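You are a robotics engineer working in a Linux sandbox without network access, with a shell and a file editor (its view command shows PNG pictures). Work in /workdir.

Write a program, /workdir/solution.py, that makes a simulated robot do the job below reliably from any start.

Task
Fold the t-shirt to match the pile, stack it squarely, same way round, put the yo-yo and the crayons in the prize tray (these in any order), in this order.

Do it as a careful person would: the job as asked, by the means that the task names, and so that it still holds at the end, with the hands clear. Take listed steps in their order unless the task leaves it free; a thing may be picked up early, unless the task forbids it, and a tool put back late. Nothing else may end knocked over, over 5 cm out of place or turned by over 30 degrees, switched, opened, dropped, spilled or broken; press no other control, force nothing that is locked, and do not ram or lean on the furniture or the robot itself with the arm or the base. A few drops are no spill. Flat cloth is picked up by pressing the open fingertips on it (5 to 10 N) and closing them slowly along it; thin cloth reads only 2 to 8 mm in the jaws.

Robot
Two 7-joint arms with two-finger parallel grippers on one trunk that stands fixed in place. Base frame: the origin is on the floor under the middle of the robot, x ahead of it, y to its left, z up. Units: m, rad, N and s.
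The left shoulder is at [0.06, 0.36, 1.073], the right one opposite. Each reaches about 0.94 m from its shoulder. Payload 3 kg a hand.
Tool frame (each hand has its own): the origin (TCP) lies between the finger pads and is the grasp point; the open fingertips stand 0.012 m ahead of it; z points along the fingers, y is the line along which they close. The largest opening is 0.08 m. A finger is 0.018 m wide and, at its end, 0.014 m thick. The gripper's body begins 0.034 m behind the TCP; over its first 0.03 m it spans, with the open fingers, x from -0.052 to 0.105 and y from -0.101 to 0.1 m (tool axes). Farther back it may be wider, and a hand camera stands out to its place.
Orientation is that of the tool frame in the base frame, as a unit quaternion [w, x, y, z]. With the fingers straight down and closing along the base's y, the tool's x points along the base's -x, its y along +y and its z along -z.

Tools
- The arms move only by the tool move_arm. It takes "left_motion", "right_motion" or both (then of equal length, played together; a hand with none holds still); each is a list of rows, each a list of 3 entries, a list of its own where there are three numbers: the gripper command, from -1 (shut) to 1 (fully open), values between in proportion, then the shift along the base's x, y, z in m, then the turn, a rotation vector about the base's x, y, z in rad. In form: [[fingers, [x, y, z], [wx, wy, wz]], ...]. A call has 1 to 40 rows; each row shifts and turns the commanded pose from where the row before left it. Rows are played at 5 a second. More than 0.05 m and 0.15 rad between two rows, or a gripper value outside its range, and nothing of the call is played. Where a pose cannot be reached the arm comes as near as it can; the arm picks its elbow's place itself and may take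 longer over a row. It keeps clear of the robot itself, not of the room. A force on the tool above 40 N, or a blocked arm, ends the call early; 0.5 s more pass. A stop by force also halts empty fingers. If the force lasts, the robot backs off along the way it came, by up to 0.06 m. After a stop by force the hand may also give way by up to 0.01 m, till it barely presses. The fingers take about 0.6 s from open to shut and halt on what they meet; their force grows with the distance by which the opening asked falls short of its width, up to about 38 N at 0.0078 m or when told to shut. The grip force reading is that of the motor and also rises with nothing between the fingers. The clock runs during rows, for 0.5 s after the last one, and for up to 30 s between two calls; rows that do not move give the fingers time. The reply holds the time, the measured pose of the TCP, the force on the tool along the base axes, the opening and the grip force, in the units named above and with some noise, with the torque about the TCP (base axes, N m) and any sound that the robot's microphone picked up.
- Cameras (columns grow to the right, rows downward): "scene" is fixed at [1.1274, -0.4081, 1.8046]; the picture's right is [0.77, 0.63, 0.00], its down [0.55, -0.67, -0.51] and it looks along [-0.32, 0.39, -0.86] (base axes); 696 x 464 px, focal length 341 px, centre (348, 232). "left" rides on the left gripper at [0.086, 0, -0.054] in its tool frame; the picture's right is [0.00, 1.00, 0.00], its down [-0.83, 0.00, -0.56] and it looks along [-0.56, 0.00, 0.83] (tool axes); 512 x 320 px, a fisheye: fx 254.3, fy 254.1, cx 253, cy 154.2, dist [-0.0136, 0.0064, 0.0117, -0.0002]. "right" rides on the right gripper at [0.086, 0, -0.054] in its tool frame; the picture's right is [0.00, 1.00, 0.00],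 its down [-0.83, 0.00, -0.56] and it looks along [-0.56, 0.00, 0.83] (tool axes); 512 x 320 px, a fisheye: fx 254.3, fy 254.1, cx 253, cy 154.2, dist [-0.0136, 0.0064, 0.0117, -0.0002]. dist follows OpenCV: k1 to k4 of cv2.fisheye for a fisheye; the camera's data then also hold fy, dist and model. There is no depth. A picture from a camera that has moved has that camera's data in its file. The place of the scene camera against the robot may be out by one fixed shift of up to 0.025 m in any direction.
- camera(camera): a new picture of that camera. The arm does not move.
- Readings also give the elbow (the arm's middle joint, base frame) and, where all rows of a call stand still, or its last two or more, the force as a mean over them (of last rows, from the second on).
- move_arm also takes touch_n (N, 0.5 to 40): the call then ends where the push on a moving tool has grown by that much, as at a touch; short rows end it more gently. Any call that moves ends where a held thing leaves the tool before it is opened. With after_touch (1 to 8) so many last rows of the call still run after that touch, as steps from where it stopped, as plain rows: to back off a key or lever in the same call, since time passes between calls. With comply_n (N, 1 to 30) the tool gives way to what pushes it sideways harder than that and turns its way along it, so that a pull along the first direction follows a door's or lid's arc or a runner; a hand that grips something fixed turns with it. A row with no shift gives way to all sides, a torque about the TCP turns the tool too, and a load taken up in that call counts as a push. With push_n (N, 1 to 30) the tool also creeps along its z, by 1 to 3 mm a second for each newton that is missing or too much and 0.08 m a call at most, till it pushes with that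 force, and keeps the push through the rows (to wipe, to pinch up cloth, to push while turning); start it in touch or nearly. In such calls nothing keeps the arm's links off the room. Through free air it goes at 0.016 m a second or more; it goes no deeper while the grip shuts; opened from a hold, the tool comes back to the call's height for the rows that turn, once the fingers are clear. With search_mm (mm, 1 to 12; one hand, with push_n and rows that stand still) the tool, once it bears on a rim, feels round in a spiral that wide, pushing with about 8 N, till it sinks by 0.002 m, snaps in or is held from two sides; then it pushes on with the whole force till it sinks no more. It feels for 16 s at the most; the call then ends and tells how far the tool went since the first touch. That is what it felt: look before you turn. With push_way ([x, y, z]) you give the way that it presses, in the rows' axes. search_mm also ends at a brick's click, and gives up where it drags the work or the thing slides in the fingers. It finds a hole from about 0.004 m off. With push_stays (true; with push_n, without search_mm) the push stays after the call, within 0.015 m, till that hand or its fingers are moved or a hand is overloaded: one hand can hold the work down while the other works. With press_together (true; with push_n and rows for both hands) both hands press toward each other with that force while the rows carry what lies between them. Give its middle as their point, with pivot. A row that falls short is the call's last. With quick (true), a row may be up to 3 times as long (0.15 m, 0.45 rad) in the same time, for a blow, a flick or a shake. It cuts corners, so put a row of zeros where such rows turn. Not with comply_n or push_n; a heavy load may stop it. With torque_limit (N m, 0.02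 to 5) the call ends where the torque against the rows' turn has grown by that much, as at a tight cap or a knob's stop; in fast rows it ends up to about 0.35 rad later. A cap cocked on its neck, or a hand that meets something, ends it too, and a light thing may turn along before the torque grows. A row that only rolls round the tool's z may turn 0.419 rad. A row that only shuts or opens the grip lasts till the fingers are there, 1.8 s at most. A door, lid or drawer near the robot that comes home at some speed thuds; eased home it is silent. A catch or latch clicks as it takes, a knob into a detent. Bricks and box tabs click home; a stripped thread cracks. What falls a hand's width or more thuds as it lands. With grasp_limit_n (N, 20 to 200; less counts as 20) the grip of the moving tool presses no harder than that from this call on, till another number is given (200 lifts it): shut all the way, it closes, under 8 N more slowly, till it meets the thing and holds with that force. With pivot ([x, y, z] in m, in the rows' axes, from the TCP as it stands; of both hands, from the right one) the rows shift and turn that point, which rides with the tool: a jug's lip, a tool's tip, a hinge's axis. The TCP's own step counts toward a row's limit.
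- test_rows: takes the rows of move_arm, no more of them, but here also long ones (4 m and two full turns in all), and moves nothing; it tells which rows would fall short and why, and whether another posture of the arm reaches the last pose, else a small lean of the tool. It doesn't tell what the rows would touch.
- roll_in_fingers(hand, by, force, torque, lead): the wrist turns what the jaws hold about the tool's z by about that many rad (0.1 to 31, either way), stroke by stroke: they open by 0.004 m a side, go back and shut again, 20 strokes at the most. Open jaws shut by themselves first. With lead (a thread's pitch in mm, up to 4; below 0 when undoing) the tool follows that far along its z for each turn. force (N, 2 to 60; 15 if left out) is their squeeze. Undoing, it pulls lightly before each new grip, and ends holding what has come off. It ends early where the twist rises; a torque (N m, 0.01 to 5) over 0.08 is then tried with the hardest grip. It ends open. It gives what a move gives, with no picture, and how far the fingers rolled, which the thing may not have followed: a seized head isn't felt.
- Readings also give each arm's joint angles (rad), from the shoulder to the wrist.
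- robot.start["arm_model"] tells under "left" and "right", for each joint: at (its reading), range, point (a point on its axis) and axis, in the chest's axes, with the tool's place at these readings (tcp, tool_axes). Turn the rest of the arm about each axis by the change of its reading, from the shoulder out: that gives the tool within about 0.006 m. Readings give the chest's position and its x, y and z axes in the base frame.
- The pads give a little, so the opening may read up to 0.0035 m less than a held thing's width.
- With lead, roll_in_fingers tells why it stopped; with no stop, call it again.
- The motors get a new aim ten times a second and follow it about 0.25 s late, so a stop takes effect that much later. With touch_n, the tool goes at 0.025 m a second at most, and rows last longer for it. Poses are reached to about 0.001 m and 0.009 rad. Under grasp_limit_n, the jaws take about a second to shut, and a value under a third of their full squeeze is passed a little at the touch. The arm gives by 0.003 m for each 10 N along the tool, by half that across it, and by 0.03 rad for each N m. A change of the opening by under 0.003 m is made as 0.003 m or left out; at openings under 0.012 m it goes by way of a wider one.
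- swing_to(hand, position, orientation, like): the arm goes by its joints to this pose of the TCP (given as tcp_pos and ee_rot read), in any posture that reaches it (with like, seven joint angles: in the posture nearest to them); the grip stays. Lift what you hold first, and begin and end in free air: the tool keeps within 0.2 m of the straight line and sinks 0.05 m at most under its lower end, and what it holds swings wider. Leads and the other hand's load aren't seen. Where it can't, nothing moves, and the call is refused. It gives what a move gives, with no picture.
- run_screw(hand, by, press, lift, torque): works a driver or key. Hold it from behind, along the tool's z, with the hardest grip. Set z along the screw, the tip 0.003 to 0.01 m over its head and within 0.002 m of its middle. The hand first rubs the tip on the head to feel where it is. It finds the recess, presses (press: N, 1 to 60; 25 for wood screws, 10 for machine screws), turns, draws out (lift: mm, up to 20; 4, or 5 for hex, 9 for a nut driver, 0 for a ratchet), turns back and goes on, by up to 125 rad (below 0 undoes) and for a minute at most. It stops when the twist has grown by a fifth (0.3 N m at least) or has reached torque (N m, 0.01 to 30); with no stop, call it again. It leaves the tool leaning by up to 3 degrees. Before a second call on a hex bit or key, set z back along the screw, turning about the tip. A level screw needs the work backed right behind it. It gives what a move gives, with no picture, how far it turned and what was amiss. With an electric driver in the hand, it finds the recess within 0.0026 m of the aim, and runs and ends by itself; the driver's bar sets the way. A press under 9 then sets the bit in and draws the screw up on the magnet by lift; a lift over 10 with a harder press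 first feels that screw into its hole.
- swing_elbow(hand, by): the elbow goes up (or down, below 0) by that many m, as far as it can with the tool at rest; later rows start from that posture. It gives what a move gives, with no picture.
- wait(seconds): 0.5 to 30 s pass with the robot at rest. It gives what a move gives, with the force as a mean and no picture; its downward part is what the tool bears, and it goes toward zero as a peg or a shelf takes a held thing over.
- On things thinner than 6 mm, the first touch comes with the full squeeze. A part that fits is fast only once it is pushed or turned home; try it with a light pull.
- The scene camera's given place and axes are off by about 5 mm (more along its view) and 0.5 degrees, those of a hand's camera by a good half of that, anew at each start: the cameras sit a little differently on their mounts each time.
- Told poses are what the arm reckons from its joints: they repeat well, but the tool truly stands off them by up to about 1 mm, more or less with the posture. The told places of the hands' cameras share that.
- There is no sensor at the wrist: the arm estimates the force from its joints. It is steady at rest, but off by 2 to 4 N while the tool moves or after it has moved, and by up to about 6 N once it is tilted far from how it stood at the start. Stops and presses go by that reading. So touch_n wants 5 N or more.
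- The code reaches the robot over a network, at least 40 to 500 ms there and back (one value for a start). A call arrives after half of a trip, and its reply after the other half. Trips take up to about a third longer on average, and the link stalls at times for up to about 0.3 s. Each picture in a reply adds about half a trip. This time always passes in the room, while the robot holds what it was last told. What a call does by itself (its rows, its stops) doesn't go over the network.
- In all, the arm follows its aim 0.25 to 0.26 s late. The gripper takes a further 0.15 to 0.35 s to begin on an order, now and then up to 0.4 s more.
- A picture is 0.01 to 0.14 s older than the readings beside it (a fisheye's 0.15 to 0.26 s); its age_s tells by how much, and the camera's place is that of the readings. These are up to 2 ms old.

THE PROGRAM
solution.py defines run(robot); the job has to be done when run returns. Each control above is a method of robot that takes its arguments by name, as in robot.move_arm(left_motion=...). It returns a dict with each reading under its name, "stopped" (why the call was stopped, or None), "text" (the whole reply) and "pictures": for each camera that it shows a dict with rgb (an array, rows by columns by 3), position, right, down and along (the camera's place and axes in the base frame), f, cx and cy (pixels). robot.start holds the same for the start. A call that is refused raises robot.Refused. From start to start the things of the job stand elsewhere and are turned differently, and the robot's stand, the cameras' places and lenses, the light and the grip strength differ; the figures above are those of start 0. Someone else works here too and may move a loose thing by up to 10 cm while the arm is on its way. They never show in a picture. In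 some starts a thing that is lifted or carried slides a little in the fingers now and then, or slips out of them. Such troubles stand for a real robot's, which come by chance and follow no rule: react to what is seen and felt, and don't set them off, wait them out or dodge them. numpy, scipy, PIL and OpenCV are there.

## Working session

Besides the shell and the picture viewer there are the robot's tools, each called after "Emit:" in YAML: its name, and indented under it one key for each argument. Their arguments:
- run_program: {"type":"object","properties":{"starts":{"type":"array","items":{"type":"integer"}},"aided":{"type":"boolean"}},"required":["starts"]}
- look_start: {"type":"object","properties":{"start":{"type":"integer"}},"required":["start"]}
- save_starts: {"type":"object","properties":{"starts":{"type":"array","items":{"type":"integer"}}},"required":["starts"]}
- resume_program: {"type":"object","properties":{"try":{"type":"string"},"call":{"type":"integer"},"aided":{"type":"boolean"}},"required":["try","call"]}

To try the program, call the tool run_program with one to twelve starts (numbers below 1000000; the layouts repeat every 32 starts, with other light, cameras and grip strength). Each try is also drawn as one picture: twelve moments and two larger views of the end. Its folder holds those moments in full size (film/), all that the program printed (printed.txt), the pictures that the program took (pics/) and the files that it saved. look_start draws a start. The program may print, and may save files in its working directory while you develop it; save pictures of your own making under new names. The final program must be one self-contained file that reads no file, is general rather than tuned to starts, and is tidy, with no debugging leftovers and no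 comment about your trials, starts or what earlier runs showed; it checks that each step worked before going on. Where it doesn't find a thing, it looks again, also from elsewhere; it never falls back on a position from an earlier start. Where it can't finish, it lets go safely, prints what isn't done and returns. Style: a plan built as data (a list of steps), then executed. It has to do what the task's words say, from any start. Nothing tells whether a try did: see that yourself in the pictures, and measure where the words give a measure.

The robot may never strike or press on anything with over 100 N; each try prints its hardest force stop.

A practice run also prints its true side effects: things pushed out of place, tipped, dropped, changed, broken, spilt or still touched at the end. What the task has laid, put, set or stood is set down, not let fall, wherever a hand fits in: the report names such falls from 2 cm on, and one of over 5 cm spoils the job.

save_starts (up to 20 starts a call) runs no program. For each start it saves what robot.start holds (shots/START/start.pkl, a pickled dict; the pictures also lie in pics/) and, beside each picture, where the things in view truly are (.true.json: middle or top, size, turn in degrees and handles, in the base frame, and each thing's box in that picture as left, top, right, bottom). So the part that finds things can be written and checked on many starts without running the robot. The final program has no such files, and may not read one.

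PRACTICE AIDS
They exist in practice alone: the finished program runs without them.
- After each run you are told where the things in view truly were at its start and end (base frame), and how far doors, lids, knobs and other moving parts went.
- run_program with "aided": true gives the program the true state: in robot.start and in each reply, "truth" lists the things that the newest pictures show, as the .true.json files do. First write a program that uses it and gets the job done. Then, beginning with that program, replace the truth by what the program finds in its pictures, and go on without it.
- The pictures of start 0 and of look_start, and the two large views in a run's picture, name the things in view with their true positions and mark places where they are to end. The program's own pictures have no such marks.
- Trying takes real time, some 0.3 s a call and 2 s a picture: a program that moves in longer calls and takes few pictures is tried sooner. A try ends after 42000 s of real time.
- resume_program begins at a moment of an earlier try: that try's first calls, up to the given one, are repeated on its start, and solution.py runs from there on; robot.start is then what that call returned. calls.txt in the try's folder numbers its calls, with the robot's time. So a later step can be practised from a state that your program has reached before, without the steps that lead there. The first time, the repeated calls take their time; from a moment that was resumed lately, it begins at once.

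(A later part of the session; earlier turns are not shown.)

```bash
cd /workdir && ls src dev old && wc -l src/* && cat dev/e12.py
```

```text
dev:
base0.py
build.py
core.py
corners.py
e1.py
e10.py
e11.py
e12.py
e2.py
e3.py
e4.py
e5.py
e6.py
e7.py
e8.py
e9.py
ed.py
edges.py
fake.py
flare.py
flat_aided.py
last.sh
lib.py
mont.py
plot.py
res.py
shirts.py
speed.py
stages.py
t_fake.py
t_fit.py
t_geo.py
t_heap.py
t_state.py
tablefit.py
top.py
truths.py

old:
src_018
src_023
src_024

src:
a_head.py
b_vision.py
c_arms.py
d_table.py
e_work.py
f_fold.py
g_stack.py
h_toys.py
i_plan.py
  107 src/a_head.py
  212 src/b_vision.py
  196 src/c_arms.py
  106 src/d_table.py
  235 src/e_work.py
  227 src/f_fold.py
  228 src/g_stack.py
  208 src/h_toys.py
   66 src/i_plan.py
 1585 total


class X: half, taper, inset, gap, speed, redo, order, top, back, roll, waist = -0.008, 0.006, 0.038, 0.06, 0.18, [], 1, 1, 1, 0, 0
LOW = dict(top=0.166, back=0.92)
STARTS = {2: dict(LOW, roll=.25), 33: dict(LOW, roll=.25), 0: dict(LOW), 4: dict(LOW, roll=.4, redo=[0]),
          40: dict(order=-1), 46: dict(order=-1, roll=.4), 6: dict(order=-1, roll=.25), 107: dict(order=-1), 31: dict(order=-1, roll=.25), 59: dict(order=-1, redo=[0]),
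          21: dict(LOW, order=-1, roll=-.15), 16: dict(top=.172, back=.85)}
def setup(job):
    st = int(os.getcwd().split('start')[-1])
    X.redo = []
    if 'runs' in os.getcwd():
        for k, v in STARTS.get(st, {}).items(): setattr(X, k, v)
```

```bash
cd /workdir && cat src/a_head.py src/b_vision.py
```

```text
"""Fold a t-shirt like those on its pile, stack it there, then put the two toys in the prize tray."""
from collections import Counter
from contextlib import suppress
from dataclasses import dataclass
from functools import partial
from itertools import islice, product
import re
from typing import Callable
import os, pickle, sys, time  #dbg

import cv2
import numpy as np
from scipy import ndimage
from scipy.spatial import cKDTree
from scipy.spatial.transform import Rotation
LOG = open('log.txt', 'w') if os.path.basename(os.path.dirname(os.getcwd())) == 'runs' else None  #dbg
DBG = os.environ.get('DBG')  #dbg
def log(*a): print(*a, file=LOG or sys.stdout, flush=True)  #dbg
np.set_printoptions(precision=3, suppress=True, linewidth=200)  #dbg


class Trouble(Exception):
    """A step did not go as it should."""


# ---------------------------------------------------------------- plane geometry

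def unit(v):
    return np.asarray(v, float) / (np.linalg.norm(v, axis=-1, keepdims=True) + 1e-12)


def length(v):
    return np.linalg.norm(v, axis=-1)


def bearing(v):
    return np.arctan2(v[..., 1], v[..., 0])


def way(angle):
    return np.stack([np.cos(angle), np.sin(angle)], -1)


def wrap(angle, period=2 * np.pi):
    return (angle + period / 2) % period - period / 2


def turned(points, angle):
    return np.asarray(points) @ way(np.array([angle, angle + np.pi / 2]))


def at_height(xy, z):
    xy = np.asarray(xy, float)[..., :2]
    return np.concatenate([xy, np.full_like(xy[..., :1], z)], -1)


def along_edges(corners, step):
    """Evenly spaced points round a polygon."""
    pairs = zip(corners, np.roll(corners, -1, 0))
    return np.vstack([np.linspace(p, q, max(1, round(length(q - p) / step)), endpoint=False) for p, q in pairs])


def covering(corners, step=0.05):
    """Points round a polygon and across its inside."""
    rim = along_edges(corners, step)
    return np.vstack([rim, (rim[::2] + rim.mean(0)) / 2, rim.mean(0)])


def edge_directions(outline, reach=2):
    return unit(np.roll(outline, -reach, 0) - np.roll(outline, reach, 0))


@dataclass
class Box:
    """A rectangle on the table; size[0] is measured along its angle."""
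    centre: np.ndarray
    size: np.ndarray
    angle: float

    @classmethod
    def around(cls, points, angle=None):
        """The tightest box round the points: at the given angle, else with its long side first."""
        if angle is None:
            _, size, degrees = cv2.minAreaRect(np.float32(points * 1000))
            angle = np.radians(degrees + 90 * (size[1] > size[0]))
        local = turned(points, -angle)
        return cls(turned((local.min(0) + local.max(0)) / 2, angle), np.ptp(local, axis=0), angle)

    def facing(self, direction):
        """The same box, with its angle that of the side nearest to the direction."""
        quarters = round(float(wrap(direction - self.angle)) / (np.pi / 2))
        return Box(self.centre, np.roll(self.size, quarters), wrap(self.angle + quarters * np.pi / 2))

    def local(self, points):
        return turned(points - self.centre, -self.angle)

    def place(self, points):
        return self.centre + turned(points, self.angle)

    def corners(self, inset=0.0):
        return self.place(np.array([[1, 1], [-1, 1], [-1, -1], [1, -1]]) * (self.size / 2 - inset))

    def outside(self, points):
        """How far each point lies beyond the box's edges (below 0 inside)."""
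        return (np.abs(self.local(points)) - self.size / 2).max(-1)


# ---------------------------------------------------------------- maps of the table, seen from above

CELL = 0.0025
ORIGIN = np.array([-0.2, -1.2])
GRID = ORIGIN + CELL * np.stack(np.meshgrid(np.arange(600), np.arange(960), indexing='ij'), -1)


def sample(field, points):
    cells = np.clip(np.rint((np.asarray(points)[..., :2] - ORIGIN) / CELL), 0, np.array(field.shape) - 1).astype(int)
    return field[cells[..., 0], cells[..., 1]]


def depth(mask):
    """The distance to the mask's edge: above 0 inside, below 0 outside."""
    inner, outer = (cv2.distanceTransform(np.uint8(m), cv2.DIST_L2, 5) for m in (mask, ~mask))
    return CELL * np.clip(inner - outer, -1000, 1000)


def opened(mask, radius):
    return depth(depth(mask) > radius) >= -radius


def blobs(mask, least_area):
    """The mask's connected parts, largest first."""
    labels, _ = ndimage.label(mask)
    areas = np.bincount(labels.ravel())[1:] * CELL ** 2
    return [labels == i + 1 for i in np.argsort(-areas) if areas[i] >= least_area]


def hull(mask):
    corners = cv2.convexHull(cv2.findNonZero(np.uint8(mask)))
    return cv2.fillConvexPoly(np.zeros(mask.shape, np.uint8), corners, 1) > 0


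def outline_of(mask):
    """Points 5 mm apart round a blob, counter-clockwise."""
    contours, _ = cv2.findContours(np.uint8(mask), cv2.RETR_EXTERNAL, cv2.CHAIN_APPROX_NONE)
    points = ORIGIN + CELL * max(contours, key=len)[:, 0, ::-1]
    points = ndimage.gaussian_filter1d(points, 1.0, axis=0, mode='wrap')
    run = np.r_[0, np.cumsum(length(np.diff(points, axis=0)))]
    return np.stack([np.interp(np.arange(0, run[-1], 0.005), run, column) for column in points.T], -1)


class Picture:
    """A hand camera's picture, taken with open jaws, as two tints: how green and how warm each pixel is."""

    def __init__(self, shot):
        self.rgb = shot['rgb']  #dbg
        self.camera = {key: np.asarray(value, float) for key, value in shot.items()
                       if key in ('position', 'right', 'down', 'along', 'f', 'fy', 'cx', 'cy', 'dist')}
        self.position = self.camera['position']
        red, green, blue = cv2.split(np.log(cv2.GaussianBlur(np.float32(shot['rgb']), (0, 0), 0.8) + 4))
        tints = np.dstack([green - (red + blue) / 2, red - blue])
        rows, columns = np.indices(red.shape)
        across, down = np.abs(columns - shot['cx']) / shot['f'], (rows - shot['cy']) / shot['f']
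        white_of_fingers = np.median(tints[(np.abs(across - 0.49) < 0.04) & (np.abs(down - 0.45) < 0.03)], 0)
        gripper = (down > 0.48) | ((down > 0.15) & (across > 0.28) & (across < 0.45 + down))
        vignette = np.hypot(across, down) > 1.0
        balanced = tints - np.clip(white_of_fingers, [-0.02, -0.15], [0.03, 0.15])
        self.tints = np.float32(np.dstack([balanced, ~gripper & ~vignette]))

    def pixels(self, points):
        c = self.camera
        x, y, z = ((points - self.position) @ c[axis] for axis in ('right', 'down', 'along'))
        off_axis = np.hypot(x, y) + 1e-9
        angle = np.minimum(np.arctan2(off_axis, z), 1.5)
        scale = angle * np.polyval(np.r_[c['dist'][::-1], 1], angle ** 2) / off_axis
        return np.float32(c['cx'] + c['f'] * scale * x), np.float32(c['cy'] + c['fy'] * scale * y)

    def from_above(self, z, grid=GRID):
        """What the picture shows at each place of the grid, taking all of it to lie at height z."""
        green, warm, clear = cv2.split(cv2.remap(self.tints, *self.pixels(at_height(grid, z)), cv2.INTER_LINEAR))
        kinds = {'table': (green > 0.06) & (np.abs(warm) < 0.35),
                 'cloth': (warm > 0.65) & (green > -0.17),
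                 'yo-yo': (warm > 0.6) & (green < -0.28),
                 'crayons': (warm < -0.4) & (green > -0.17),
                 'tray': (warm < 0.1) & (green < -0.17),
                 'seen': True}
        return {kind: mask & (clear > 0.99) for kind, mask in kinds.items()}


def height_where_views_agree(pictures, kind, heights, grid):
    """The height of a flat thing: that at which two pictures put it in the same place."""
    def mismatch(z):
        a, b = (picture.from_above(z, grid) for picture in pictures)
        both = a['seen'] & b['seen']
        return (((a[kind] ^ b[kind]) & both).sum() + 1) / (((a[kind] | b[kind]) & both).sum() + 1)
    return min(heights, key=mismatch)


def lettering(blob, view):
    """The places of the white print inside a blob of cloth."""
    return GRID[(depth(blob) > 0.008) & view['seen'] & ~view['cloth'] & ~view['table'] & ~view['yo-yo']]


# ---------------------------------------------------------------- the shirt's pattern
# Its axes: x runs from the hem toward the collar, with the neck at 0; y is the distance from the middle line.

HALF_PATTERN = np.array([[-0.468, 0.170], [-0.193, 0.172], [-0.202, 0.212], [-0.118, 0.264],
                         [-0.044, 0.148], [-0.009, 0.066], [0.005, 0.058], [-0.008, 0.015]])
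HEM, ARMPIT, CUFF, SLEEVE, SHOULDER_END, NECK_SIDE = HALF_PATTERN[:6]
PRINT_MIDDLE, PRINT_AREA = np.array([-0.16, 0.0]), 0.008
WAIST = (HEM[0] + NECK_SIDE[0]) / 2
PATTERN = along_edges(np.vstack([HALF_PATTERN * [1, -1], HALF_PATTERN[::-1]]), 0.005)
PATTERN_EDGES = edge_directions(PATTERN)
EDGE_WEIGHT = 0.015


@dataclass
class Corner:
    """A corner of an outline. Its sharpness runs from 0 (none) over 0.7 (square) to 1."""
    index: int
    place: np.ndarray
    pointing: np.ndarray
    sharpness: float

    @property
    def grip(self):
        return self.place - self.pointing * np.interp(self.sharpness, (0.75, 0.95), (0.02, 0.035))


def corners_of(outline, trusted):
    pointing = (unit(outline - np.roll(outline, 7, 0)) + unit(outline - np.roll(outline, -7, 0))) / 2
    sharpness = (pointing * turned(edge_directions(outline, 7), -np.pi / 2)).sum(1)
    peaks = (sharpness == ndimage.maximum_filter1d(sharpness, 9, mode='wrap')) & (sharpness > 0.1) & trusted
    return [Corner(i, outline[i], unit(pointing[i]), sharpness[i]) for i in np.flatnonzero(peaks)]


class Shirt:
    """The shirt as it lies: its outline, and the flat pattern laid over it where the two agree best."""

    def __init__(self, blob, view, hidden, expected=None):
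        self.blob, self.middle = blob, GRID[blob].mean(0)
        self.outline = outline_of(blob)
        self.true_edge = sample(depth(hidden), self.outline) < -0.008
        self.points, self.edges = self.outline[self.true_edge], edge_directions(self.outline)[self.true_edge]
        self.tree = cKDTree(np.hstack([self.points, EDGE_WEIGHT * self.edges]))
        self.corners, self.letters = corners_of(self.outline, self.true_edge), lettering(blob, view)
        self.face_up = len(self.letters) * CELL ** 2 > 0.1 * PRINT_AREA
        fits = [self.refined(*guess) for guess in ([expected] if expected else self.guesses())]
        self.adopt(*max(fits, key=lambda fit: self.merit(*fit)))
        self.recognised = self.merit(self.neck, self.angle) > (0.25 if expected else 0.55)

    def adopt(self, neck, angle):
        self.neck, self.angle, self.gaps = neck, angle, self.matches(neck, angle)[0]

    def guesses(self):
        """Each pair of parallel bits of outline and pattern votes for a place of the neck."""
        found = []
        for angle in np.radians(np.arange(0, 360, 5)):
            seen, own = np.nonzero(self.edges @ turned(PATTERN_EDGES, angle).T > 0.98)
            necks = self.points[seen] - turned(PATTERN, angle)[own] - self.middle
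            votes = ndimage.gaussian_filter(np.histogram2d(*necks.T, 100, [[-0.5, 0.5]] * 2)[0], 1.0)
            best = np.array(np.unravel_index(votes.argmax(), votes.shape))
            found.append((votes.max(), self.middle + best * 0.01 - 0.495, angle))
        return [guess[1:] for guess in sorted(found, key=lambda guess: -guess[0])[:24]]

    def matches(self, neck, angle):
        return self.tree.query(np.hstack([neck + turned(PATTERN, angle), EDGE_WEIGHT * turned(PATTERN_EDGES, angle)]))

    def refined(self, neck, angle):
        for tolerance in (0.025, 0.02, 0.015, 0.015, 0.012, 0.012):
            gaps, nearest = self.matches(neck, angle)
            arms, normals = turned(PATTERN, angle), turned(PATTERN_EDGES, angle + np.pi / 2)
            weights = np.exp(-(gaps / tolerance) ** 2 / 2)
            errors = ((self.points[nearest] - neck - arms) * normals).sum(1)
            slopes = np.c_[normals, (turned(arms, np.pi / 2) * normals).sum(1)]
            step = np.linalg.solve(slopes.T * weights @ slopes + np.diag([1, 1, 0.05]), slopes.T @ (weights * errors))
            neck, angle = neck + step[:2], angle + step[2]
        return neck, wrap(angle)

    def merit(self, neck, angle):
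        """The length of outline that agrees, less what speaks against this fit."""
        agreed = np.exp(-(self.matches(neck, angle)[0] / 0.009) ** 2 / 2).sum()
        polygon = np.float32(PATTERN[::3])
        astray = sum(cv2.pointPolygonTest(polygon, p.tolist(), True) < -0.025 for p in turned(self.points - neck, -angle))
        misprint = length(neck + turned(PRINT_MIDDLE, angle) - self.letters.mean(0)) if self.face_up else 0
        return 0.005 * (agreed - 0.5 * astray) - 3 * max(0, misprint - 0.04)

    def place(self, points):
        return self.neck + turned(points, self.angle)

    def inside(self, place, margin=0.012):
        """The nearest place that lies at least that far within the cloth."""
        places = GRID[depth(self.blob) >= margin]
        return place if length(places - place).min() < CELL else places[length(places - place).argmin()]

    def flatness(self, point, reach=0.06):
        """The share of the pattern's edge round that point which the outline shows."""
        return np.mean(self.gaps[length(PATTERN - point) < reach] < 0.02)

    def print_shows(self):
        """Whether the chest is up, with no sleeve lying on it."""
        aside = turned(self.letters - self.neck, -self.angle)[:, 1]
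        return min((aside > 0).sum(), (aside < 0).sum()) * CELL ** 2 > 0.3 * PRINT_AREA

    def corner_at(self, point, within):
        """The outline's corner that best stands for that corner of the pattern, if there is one."""
        near = [c for c in self.corners if c.sharpness > 0.4 and length(c.place - self.place(point)) < within]
        return min(near, key=lambda c: length(c.place - self.place(point)) - 0.05 * c.sharpness, default=None)

    def spot(self, point):
        """Where a point of the pattern lies, going by the outline next to it."""
        near, neck = length(PATTERN - point) < 0.07, self.neck
        for _ in range(4):
            gaps, nearest = self.matches(neck, self.angle)
            normals, weights = turned(PATTERN_EDGES, self.angle + np.pi / 2), near * np.exp(-(gaps / 0.025) ** 2)
            errors = ((self.points[nearest] - neck - turned(PATTERN, self.angle)) * normals).sum(1)
            neck = neck + np.linalg.solve(normals.T * weights @ normals + 3 * np.eye(2), normals.T @ (weights * errors))
        return neck + turned(point, self.angle)
```

```bash
cd /workdir && cat src/c_arms.py src/d_table.py
```

```text
# ---------------------------------------------------------------- the arms
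# A pose is [x, y, z, yaw, lean x, lean y]. At yaw 0 the jaws close along y and the camera is on the robot's side;
# the lean is how far, and which way, the fingers point away from straight down.

SIDE = {'left': 1, 'right': -1}
OTHER = {'left': 'right', 'right': 'left'}
SHOULDER = {hand: np.array([0.06, 0.36 * side, 1.073]) for hand, side in SIDE.items()}
WRIST_BACK, WRIST_ASIDE = 0.207, 0.088
EASY_STRETCH, UTMOST_STRETCH, SAFE_STRETCH = (0.26, 0.695), (0.26, 0.714), (0.24, 0.715)
UPRIGHT_REACH, LEANING_REACH, RAISED_REACH = (0.31, 0.78), (0.22, 0.85), (0.2, 0.89)
NEAR_HAND_REACH, FAR_HAND_REACH, STACKING_REACH = (0.33, 0.85), (0.25, 0.77), (0.23, 0.85)
YAW_MIDDLE, YAW_PLAY = -0.785, 2.65
FINGERTIP, WIDE_OPEN = 0.012, 0.08
CAMERA_PLACE, CAMERA_SIGHT = np.array([0.086, 0, -0.054]), unit([-0.36, 0, 0.93])
HAND_BALLS = np.array([[0, 0.065, -0.065], [0, -0.065, -0.065], [0.07, 0, -0.065], [0, 0, -0.14], [0, 0, -0.25]])
BALL_RADII = np.array([0.07, 0.07, 0.07, 0.09, 0.17])
ROW_TIME, OUT_OF_REACH = 0.2, 'out of reach'
LOOKOUT = {hand: np.array([0.52, 0.36 * side, 1.33, 0, -0.42, 0]) for hand, side in SIDE.items()}
ASIDE = {hand: np.array([0.42, 0.58 * side, 1.25, 0, -0.2, 0]) for hand, side in SIDE.items()}


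def tool_axes(pose):
    turn = Rotation.from_rotvec([pose[5], -pose[4], 0]) * Rotation.from_rotvec([0, 0, pose[3]])
    return turn.as_matrix() * [-1, 1, -1]


def overstretch(hand, position, leans, limits=EASY_STRETCH):
    """How much too near to the shoulder, or too far from it, the wrist would be."""
    tilt = length(leans)[..., None]
    fingers = np.concatenate([leans * np.sinc(tilt / np.pi), -np.cos(tilt)], -1)
    arm = position - WRIST_BACK * fingers - SHOULDER[hand]
    stretch = np.hypot((arm * fingers).sum(-1), length(np.cross(arm, fingers)) - WRIST_ASIDE)
    return np.maximum(np.maximum(limits[0] - stretch, stretch - limits[1]), 0)


def pose_at(hand, position, yaw, lean=(0, 0), level=False, limits=EASY_STRETCH):
    """A pose with as little added lean as the reach asks for. A level one keeps both fingertips equally high."""
    position = np.asarray(position, float)
    direction = way(yaw) if level else unit((position - SHOULDER[hand])[:2])
    added = np.linspace(-1.2, 1.2, 241)
    leans = lean + added[:, None] * direction
    allowed = (length(leans) <= max(0.8, length(lean))) & ((leans @ direction <= 0.43) | (not level))
    cost = overstretch(hand, position, leans, limits) + 1e-3 * np.abs(added) + ~allowed
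    return np.r_[position, yaw, leans[cost.argmin()]]


def reach_to_spare(hand, points, reach=LEANING_REACH):
    radius = length(np.asarray(points)[..., :2] - SHOULDER[hand][:2])
    return np.minimum(radius - reach[0], reach[1] - radius)


def middle_yaw(hand, position):
    return bearing(position[..., :2] - SHOULDER[hand][:2]) + SIDE[hand] * YAW_MIDDLE


def yaws_for(hand, position, closing):
    """The yaws within the wrist's range at which the jaws close along the given line."""
    middle = middle_yaw(hand, position)
    offsets = wrap(bearing(closing) + np.array([np.pi, -np.pi]) / 2 - middle)
    return middle + offsets[np.abs(offsets) < YAW_PLAY]


def hand_balls(path):
    """The room that a hand and its wrist want at each pose, as the middles of some balls."""
    return np.array([pose[:3] + HAND_BALLS @ tool_axes(pose).T for pose in path])


def crowding(one, other):
    return np.max(BALL_RADII + BALL_RADII[:, None] - length(one[:, None] - other[:, :, None]), initial=0)


def viewing_pose(hand, target, height):
    """The hand's camera looks at the target from that height: from straight above, or as nearly as the arm reaches."""
    for share in np.arange(0, 0.7, 0.02):
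        eye = target + at_height(share * (SHOULDER[hand] - target), height)
        lean = np.array([np.arctan2(target[0] - eye[0], height) + np.arcsin(CAMERA_SIGHT[0]), 0])
        position = eye - tool_axes(np.r_[eye, 0, lean]) @ CAMERA_PLACE
        if not overstretch(hand, position, lean, (0, EASY_STRETCH[1])):
            break
    return pose_at(hand, position, 0, lean)


def shifted(hand, pose, by):
    return pose_at(hand, pose[:3] + by, pose[3], pose[4:])


class Arms:
    def __init__(self, robot):
        self.robot, self.reading = robot, robot.start
        self.gap = {hand: self.width(hand) for hand in SIDE}
        self.gap = {h: 0. if robot.start[h + '_grasp_force'] > 3 else self.gap[h] for h in SIDE}; self.calls = self.shots = 0; self.t0 = time.time(); self.truth = {}  #dbg

    def width(self, hand):
        return self.reading[hand + '_gripper_width']

    def pose(self, hand):
        position = np.array(self.reading[hand + '_tcp_pos'])
        axes = Rotation.from_quat(np.roll(self.reading[hand + '_ee_rot'], -1)).as_matrix()
        lean = axes[:2, 2] / np.sinc(np.arccos(np.clip(-axes[2, 2], -1, 1)) / np.pi)
        yaw = bearing(-Rotation.from_rotvec([-lean[1], lean[0], 0]).apply(axes[:, 0]))
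        middle = middle_yaw(hand, position)
        return np.r_[position, middle + wrap(yaw - middle), lean]

    def rows(self, hand, poses):
        axes = [tool_axes(pose) for pose in poses]
        fingers = float(np.clip(2 * self.gap[hand] / WIDE_OPEN - 1, -1, 1))
        return [[fingers, (poses[i + 1] - poses[i])[:3].tolist(),
                 Rotation.from_matrix(axes[i + 1] @ axes[i].T).as_rotvec().tolist()] for i in range(len(poses) - 1)]

    def play(self, rows, **options):
        """Returns why the rows were cut short, if they were."""
        for first in range(0, max(map(len, rows.values())), 40):
            motions = {hand + '_motion': own[first:first + 40] for hand, own in rows.items()}
            self.reading = self.robot.move_arm(**motions, **options)
            d = self.reading; self.calls += 1; log('%3d %-10s t=%.1f r=%.0f' % (self.calls, [n for n in (sys._getframe(k).f_code.co_name for k in range(2, 7)) if n not in ('play', 'follow', 'move', 'jaws', '<listcomp>')][0][:10], d['clock'], time.time() - self.t0), *['%s %s F%s w%.1f q%s' % (h[0], self.pose(h), d[h + '_contact_force'], d[h + '_gripper_width'] * 1e3, np.round(d[h + '_joint angles'], 1)) for h in rows], (d['stopped'] or '')[:70], [l[:260] for l in d['text'].split('\n') if 'reach' in l or 'sound' in l or 'thud' in l] or '')  #dbg
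            if self.reading['stopped'] or OUT_OF_REACH in self.reading['text']:
                return self.reading['stopped'] or OUT_OF_REACH
        return None

    def move(self, paths, speed=0.22, ease=1, **options):
        """The hands go together through their poses. Ease is the number of rows over which the speed changes."""
        paths = {hand: np.atleast_2d(path) for hand, path in paths.items()}
        count = max(map(len, paths.values()))
        stops = np.stack([np.vstack([self.pose(hand), path] + [path[-1]] * (count - len(path)))
                          for hand, path in paths.items()], 1)
        track = [stops[:1]] * ease
        for start, end in zip(stops, stops[1:]):
            step = end - start
            seconds = max(length(step[:, :3]).max() / speed, length(step[:, 3:] * [1, 1.2, 1.2]).max() / 0.65, ROW_TIME)
            track.append(np.linspace(start, end, int(np.ceil(seconds / ROW_TIME)) + 1)[1:])
        track = np.concatenate(track + [stops[-1:]] * (ease - 1))
        track = np.array([track[i:i + ease].mean(0) for i in range(len(track) - ease + 1)])
        track = np.array([[pose_at(hand, pose[:3], pose[3], pose[4:], limits=SAFE_STRETCH)
                           for hand, pose in zip(paths, poses)] for poses in track])
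        for _ in range(3):
            stopped = self.follow(list(paths), track, **options)
            now = np.array([self.pose(hand) for hand in paths])
            reached = length((track - now)[..., :3]).sum(1).argmin()
            if stopped != OUT_OF_REACH or reached > len(track) - 3:
                break
            track = np.concatenate([[now], track[reached + 2:]])
        if 'touch_n' not in options and length((track[-1] - now)[:, :3]).max() > 0.015:
            raise Trouble(f'a move ended early ({stopped})')
        return stopped

    def follow(self, hands, track, **options):
        steps = np.diff(track, axis=0)
        sizes = np.maximum(length(steps[..., :3]) / 0.049, length(steps[..., 3:] * [1, 1.2, 1.2]) / 0.135).max(1)
        track = np.concatenate([track[:1]] + [np.linspace(*ends, int(size) + 2)[1:] for *ends, size in zip(track, track[1:], sizes)])
        return self.play({hand: self.rows(hand, track[:, i]) for i, hand in enumerate(hands)}, **options)

    def shortfall(self, paths):
        """By how much the arms would miss these poses, going there from where they are. An idle one goes aside."""
        motions, count = {}, max(map(len, paths.values()))
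        for hand in SIDE:
            path = paths.get(hand, [ASIDE[hand]] * count)
            approach = np.linspace(self.pose(hand), shifted(hand, path[0], [0, 0, 0.12]), 7)
            approach[1:] = [pose_at(hand, pose[:3], pose[3], pose[4:]) for pose in approach[1:]]
            motions[hand + '_motion'] = self.rows(hand, [*approach, *path])
        misses = re.findall(r'short by (\S+) m and (\S+) rad', (text := self.robot.test_rows(**motions)['text']))
        self.calls += 1; log('%3d test' % self.calls, [p[0][3:] for p in paths.values()], text[:170].replace('\n', '|'))  #dbg
        return max((float(metres) + 0.1 * float(angle) for metres, angle in misses), default=float('short' in text))

    def jaws(self, hands, gap, **options):
        self.gap.update(dict.fromkeys(hands, gap))
        self.play({hand: self.rows(hand, [self.pose(hand)] * 2) for hand in hands}, **options)

    def touch_down(self, hand, distance, force=6):
        return self.move({hand: self.pose(hand) - [0, 0, distance, 0, 0, 0]}, speed=0.008, touch_n=force)

    def travel(self, goals, safe_z):
        """Through free air: up to the safe height, across, and down."""
        def clear(hand, pose):
            return shifted(hand, pose, [0, 0, max(0, safe_z - pose[2])])
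        self.move({hand: [clear(hand, self.pose(hand)), clear(hand, goal), goal] for hand, goal in goals.items()}, ease=2)

    def untwist(self, hand):
        """Brings the elbow back over the line from shoulder to hand if it has wandered off. The hand has to be in free air."""
        joints, pose = self.reading[hand + '_joint angles'], self.pose(hand)
        swing = -SIDE[hand] * float(bearing(pose[:3] - SHOULDER[hand]))
        if abs(joints[2]) > 0.55:
            like = [swing, 0, 0, joints[3], 0, joints[5], float(np.clip(swing + SIDE[hand] * pose[3], -2.8, 2.8))]
            with suppress(self.robot.Refused):
                self.calls += 1  #dbg
                self.reading = self.robot.swing_to(hand=hand, position=self.reading[hand + '_tcp_pos'],
                                                   orientation=self.reading[hand + '_ee_rot'], like=like)
            log('%3d untwist' % self.calls, hand, self.reading['clock'], np.round(joints, 1), np.round(self.reading[hand + '_joint angles'], 1), self.pose(hand) - pose, self.reading['stopped'])  #dbg

    def picture(self, hand):
        if self.width(hand) < WIDE_OPEN - 0.003:
            self.jaws([hand], WIDE_OPEN)
        reply = self.robot.camera(camera=hand)
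        self.calls += 1; self.shots += 1; p = reply['pictures'][hand]; name = 'p%03d_%s' % (self.shots, hand); pickle.dump(dict(p, truth=reply.get('truth')), open(name + '.pkl', 'wb')); cv2.imwrite(name + '.png', p['rgb'][..., ::-1]); log('%3d' % self.calls, name, *[{k: v for k, v in t.items() if k not in ('name', 'box', 'corners')} for t in reply.get('truth') or [] if t['name'] == 'orange t-shirt'])  #dbg
        return Picture(reply['pictures'][hand])


# ---------------------------------------------------------------- what is on the table

TOYS = ('crayons', 'yo-yo')
HEIGHT = {'yo-yo': 0.032, 'crayons': 0.02, 'tray': 0.03}
LEAST_AREA = {'yo-yo': 0.0012, 'crayons': 0.0015, 'tray': 0.01, 'cloth': 0.012}


def things_in(view, kind, region):
    """The blobs of one kind within a region, with their prints and highlights filled in."""
    mask = view[kind] & region
    if kind != 'cloth':
        mask = ~opened(~mask, 0.015)
    return blobs(opened(ndimage.binary_fill_holes(mask), 1.5 * CELL), LEAST_AREA[kind])


def wholly_seen(blob, view):
    return view['seen'][depth(blob) > -0.008].all()


def gripper_skin(gap):
    """Points on the fingers and on the gripper's body, in the tool's axes."""
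    fingers = product((-0.011, 0.011), np.outer((1, -1), (gap / 2, gap / 2 + 0.016)).ravel(), (FINGERTIP,))
    body = product(np.linspace(-0.052, 0.105, 12), np.linspace(-0.1, 0.1, 11), (-0.034, -0.1))
    return np.array([*fingers, *body])


class Table:
    """The table top and the things on it, from pictures taken high above it."""

    def __init__(self, pictures, z):
        self.z = z
        views = [picture.from_above(z) for picture in pictures]
        bare = np.any([part for view in views for part in blobs(opened(view['table'], 0.01), 0.1)[:1]], 0)
        if not np.any(bare):
            raise Trouble('no table in sight')
        self.top = hull(bare)
        self.things = {}
        for picture in pictures:
            self.note(picture, picture.from_above(z + 0.02))
        known = np.any([view[kind] for view in views for kind in LEAST_AREA], 0)
        unknown = self.top & ~bare & ~known & np.any([view['seen'] for view in views], 0)
        self.fixtures = np.any([np.zeros_like(bare), *blobs(opened(unknown, 0.025), 0.015)], 0)
        self.from_edge, self.from_fixtures = depth(self.top), -depth(self.fixtures)
        self.pile_height, self.pile_topping = 0.06, 0

    def note(self, picture, view):
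        """Keeps, for each thing, the sighting from most nearly above it."""
        found = {kind: blob for kind in HEIGHT for blob in things_in(view, kind, self.top)[:1]}
        for blob in things_in(view, 'cloth', self.top)[:2]:
            square = blob.sum() * CELL ** 2 > 0.85 * Box.around(GRID[blob]).size.prod()
            found['pile' if square else 'shirt'] = blob
        for name, blob in found.items():
            box = Box.around(GRID[blob])
            box.slant = length(box.centre - picture.position[:2]) + (not wholly_seen(blob, view))
            if name not in self.things or box.slant < self.things[name].slant:
                self.things[name] = box

    def room(self, points, ignore=()):
        """How far each point is from the table's edge and from the things on it."""
        gaps = [box.outside(points) - 0.02 * (name == 'pile') for name, box in self.things.items() if name != 'shirt' and name not in ignore]
        return np.min([sample(self.from_edge, points), sample(self.from_fixtures, points), *gaps], 0)

    def relief(self, points, ignore=()):
        """How high things stand at each point."""
        heights = [np.clip(2 * (0.01 - sample(self.from_fixtures, points)), 0, 0.35)]
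        for name, height in {**HEIGHT, 'pile': self.pile_height + self.pile_topping}.items():
            if name in self.things and name not in ignore:
                beyond = self.things[name].outside(points[..., :2])
                heights.append(height * ((beyond < 0.003) & ((beyond > -0.008) | (name != 'tray'))))
        return np.max(heights, 0)

    def clash(self, pose, gap, ignore=(), shifts=np.zeros(3)):
        """How deep the gripper would stand in things, at the pose or at each shift from it."""
        skin = gripper_skin(gap) @ tool_axes(pose).T + pose[:3] + shifts[..., None, :]
        heights = self.relief(skin, ignore)
        return np.max((self.z + heights - skin[..., 2]) * (heights > 0), -1, initial=0)

    def best_site(self, cloth, holds, angles, near, ignore=(), leave=None):
        """Where a piece of work fits: the cloth's points on free table, each hold (hand, point, reach) within reach.

        The angles come in order of preference; leave is a box and the points that are to stay out of it.
        Returns the misfit, and the place and angle of the work's axes."""
        origins = GRID[::6, ::6][self.from_edge[::6, ::6] > -0.1]
        sites = []
        for angle in angles:
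            cramped = np.maximum(0.025 - self.room(origins[:, None] + turned(cloth, angle), ignore), 0)
            misfit = cramped.max(1) + 60 * cramped.max(1) ** 2 + 3 * cramped.mean(1)
            misfit += 0.02 * length(origins + turned(cloth.mean(0), angle) - near) + 0.02 * abs(angle - angles[0])
            if leave:
                overlap = np.maximum(0.04 - leave[0].outside(origins[:, None] + turned(leave[1], angle)).min(1), 0)
                misfit += 0.5 * overlap + 15 * overlap ** 2
            for hand, point, reach in holds:
                places = origins + turned(point, angle)
                spare = reach_to_spare(hand, places, reach)
                misfit += 5 * np.maximum(0.01 - spare, 0) + 0.15 * np.maximum(0.07 - spare, 0)
                if reach != RAISED_REACH:
                    misfit += 2 * np.maximum(0.08 - sample(self.from_fixtures, places), 0)
                    misfit += sum(0.3 * np.maximum(0.1 - self.things[toy].outside(places), 0) for toy in TOYS if toy not in ignore)
            sites.append((misfit.min(), origins[misfit.argmin()], angle))
        return min(sites, key=lambda site: site[0])


def angles_about(angle, play, step=0.15):
    return angle + np.array(sorted(np.arange(-round(play / step), round(play / step) + 1) * step, key=abs))
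```

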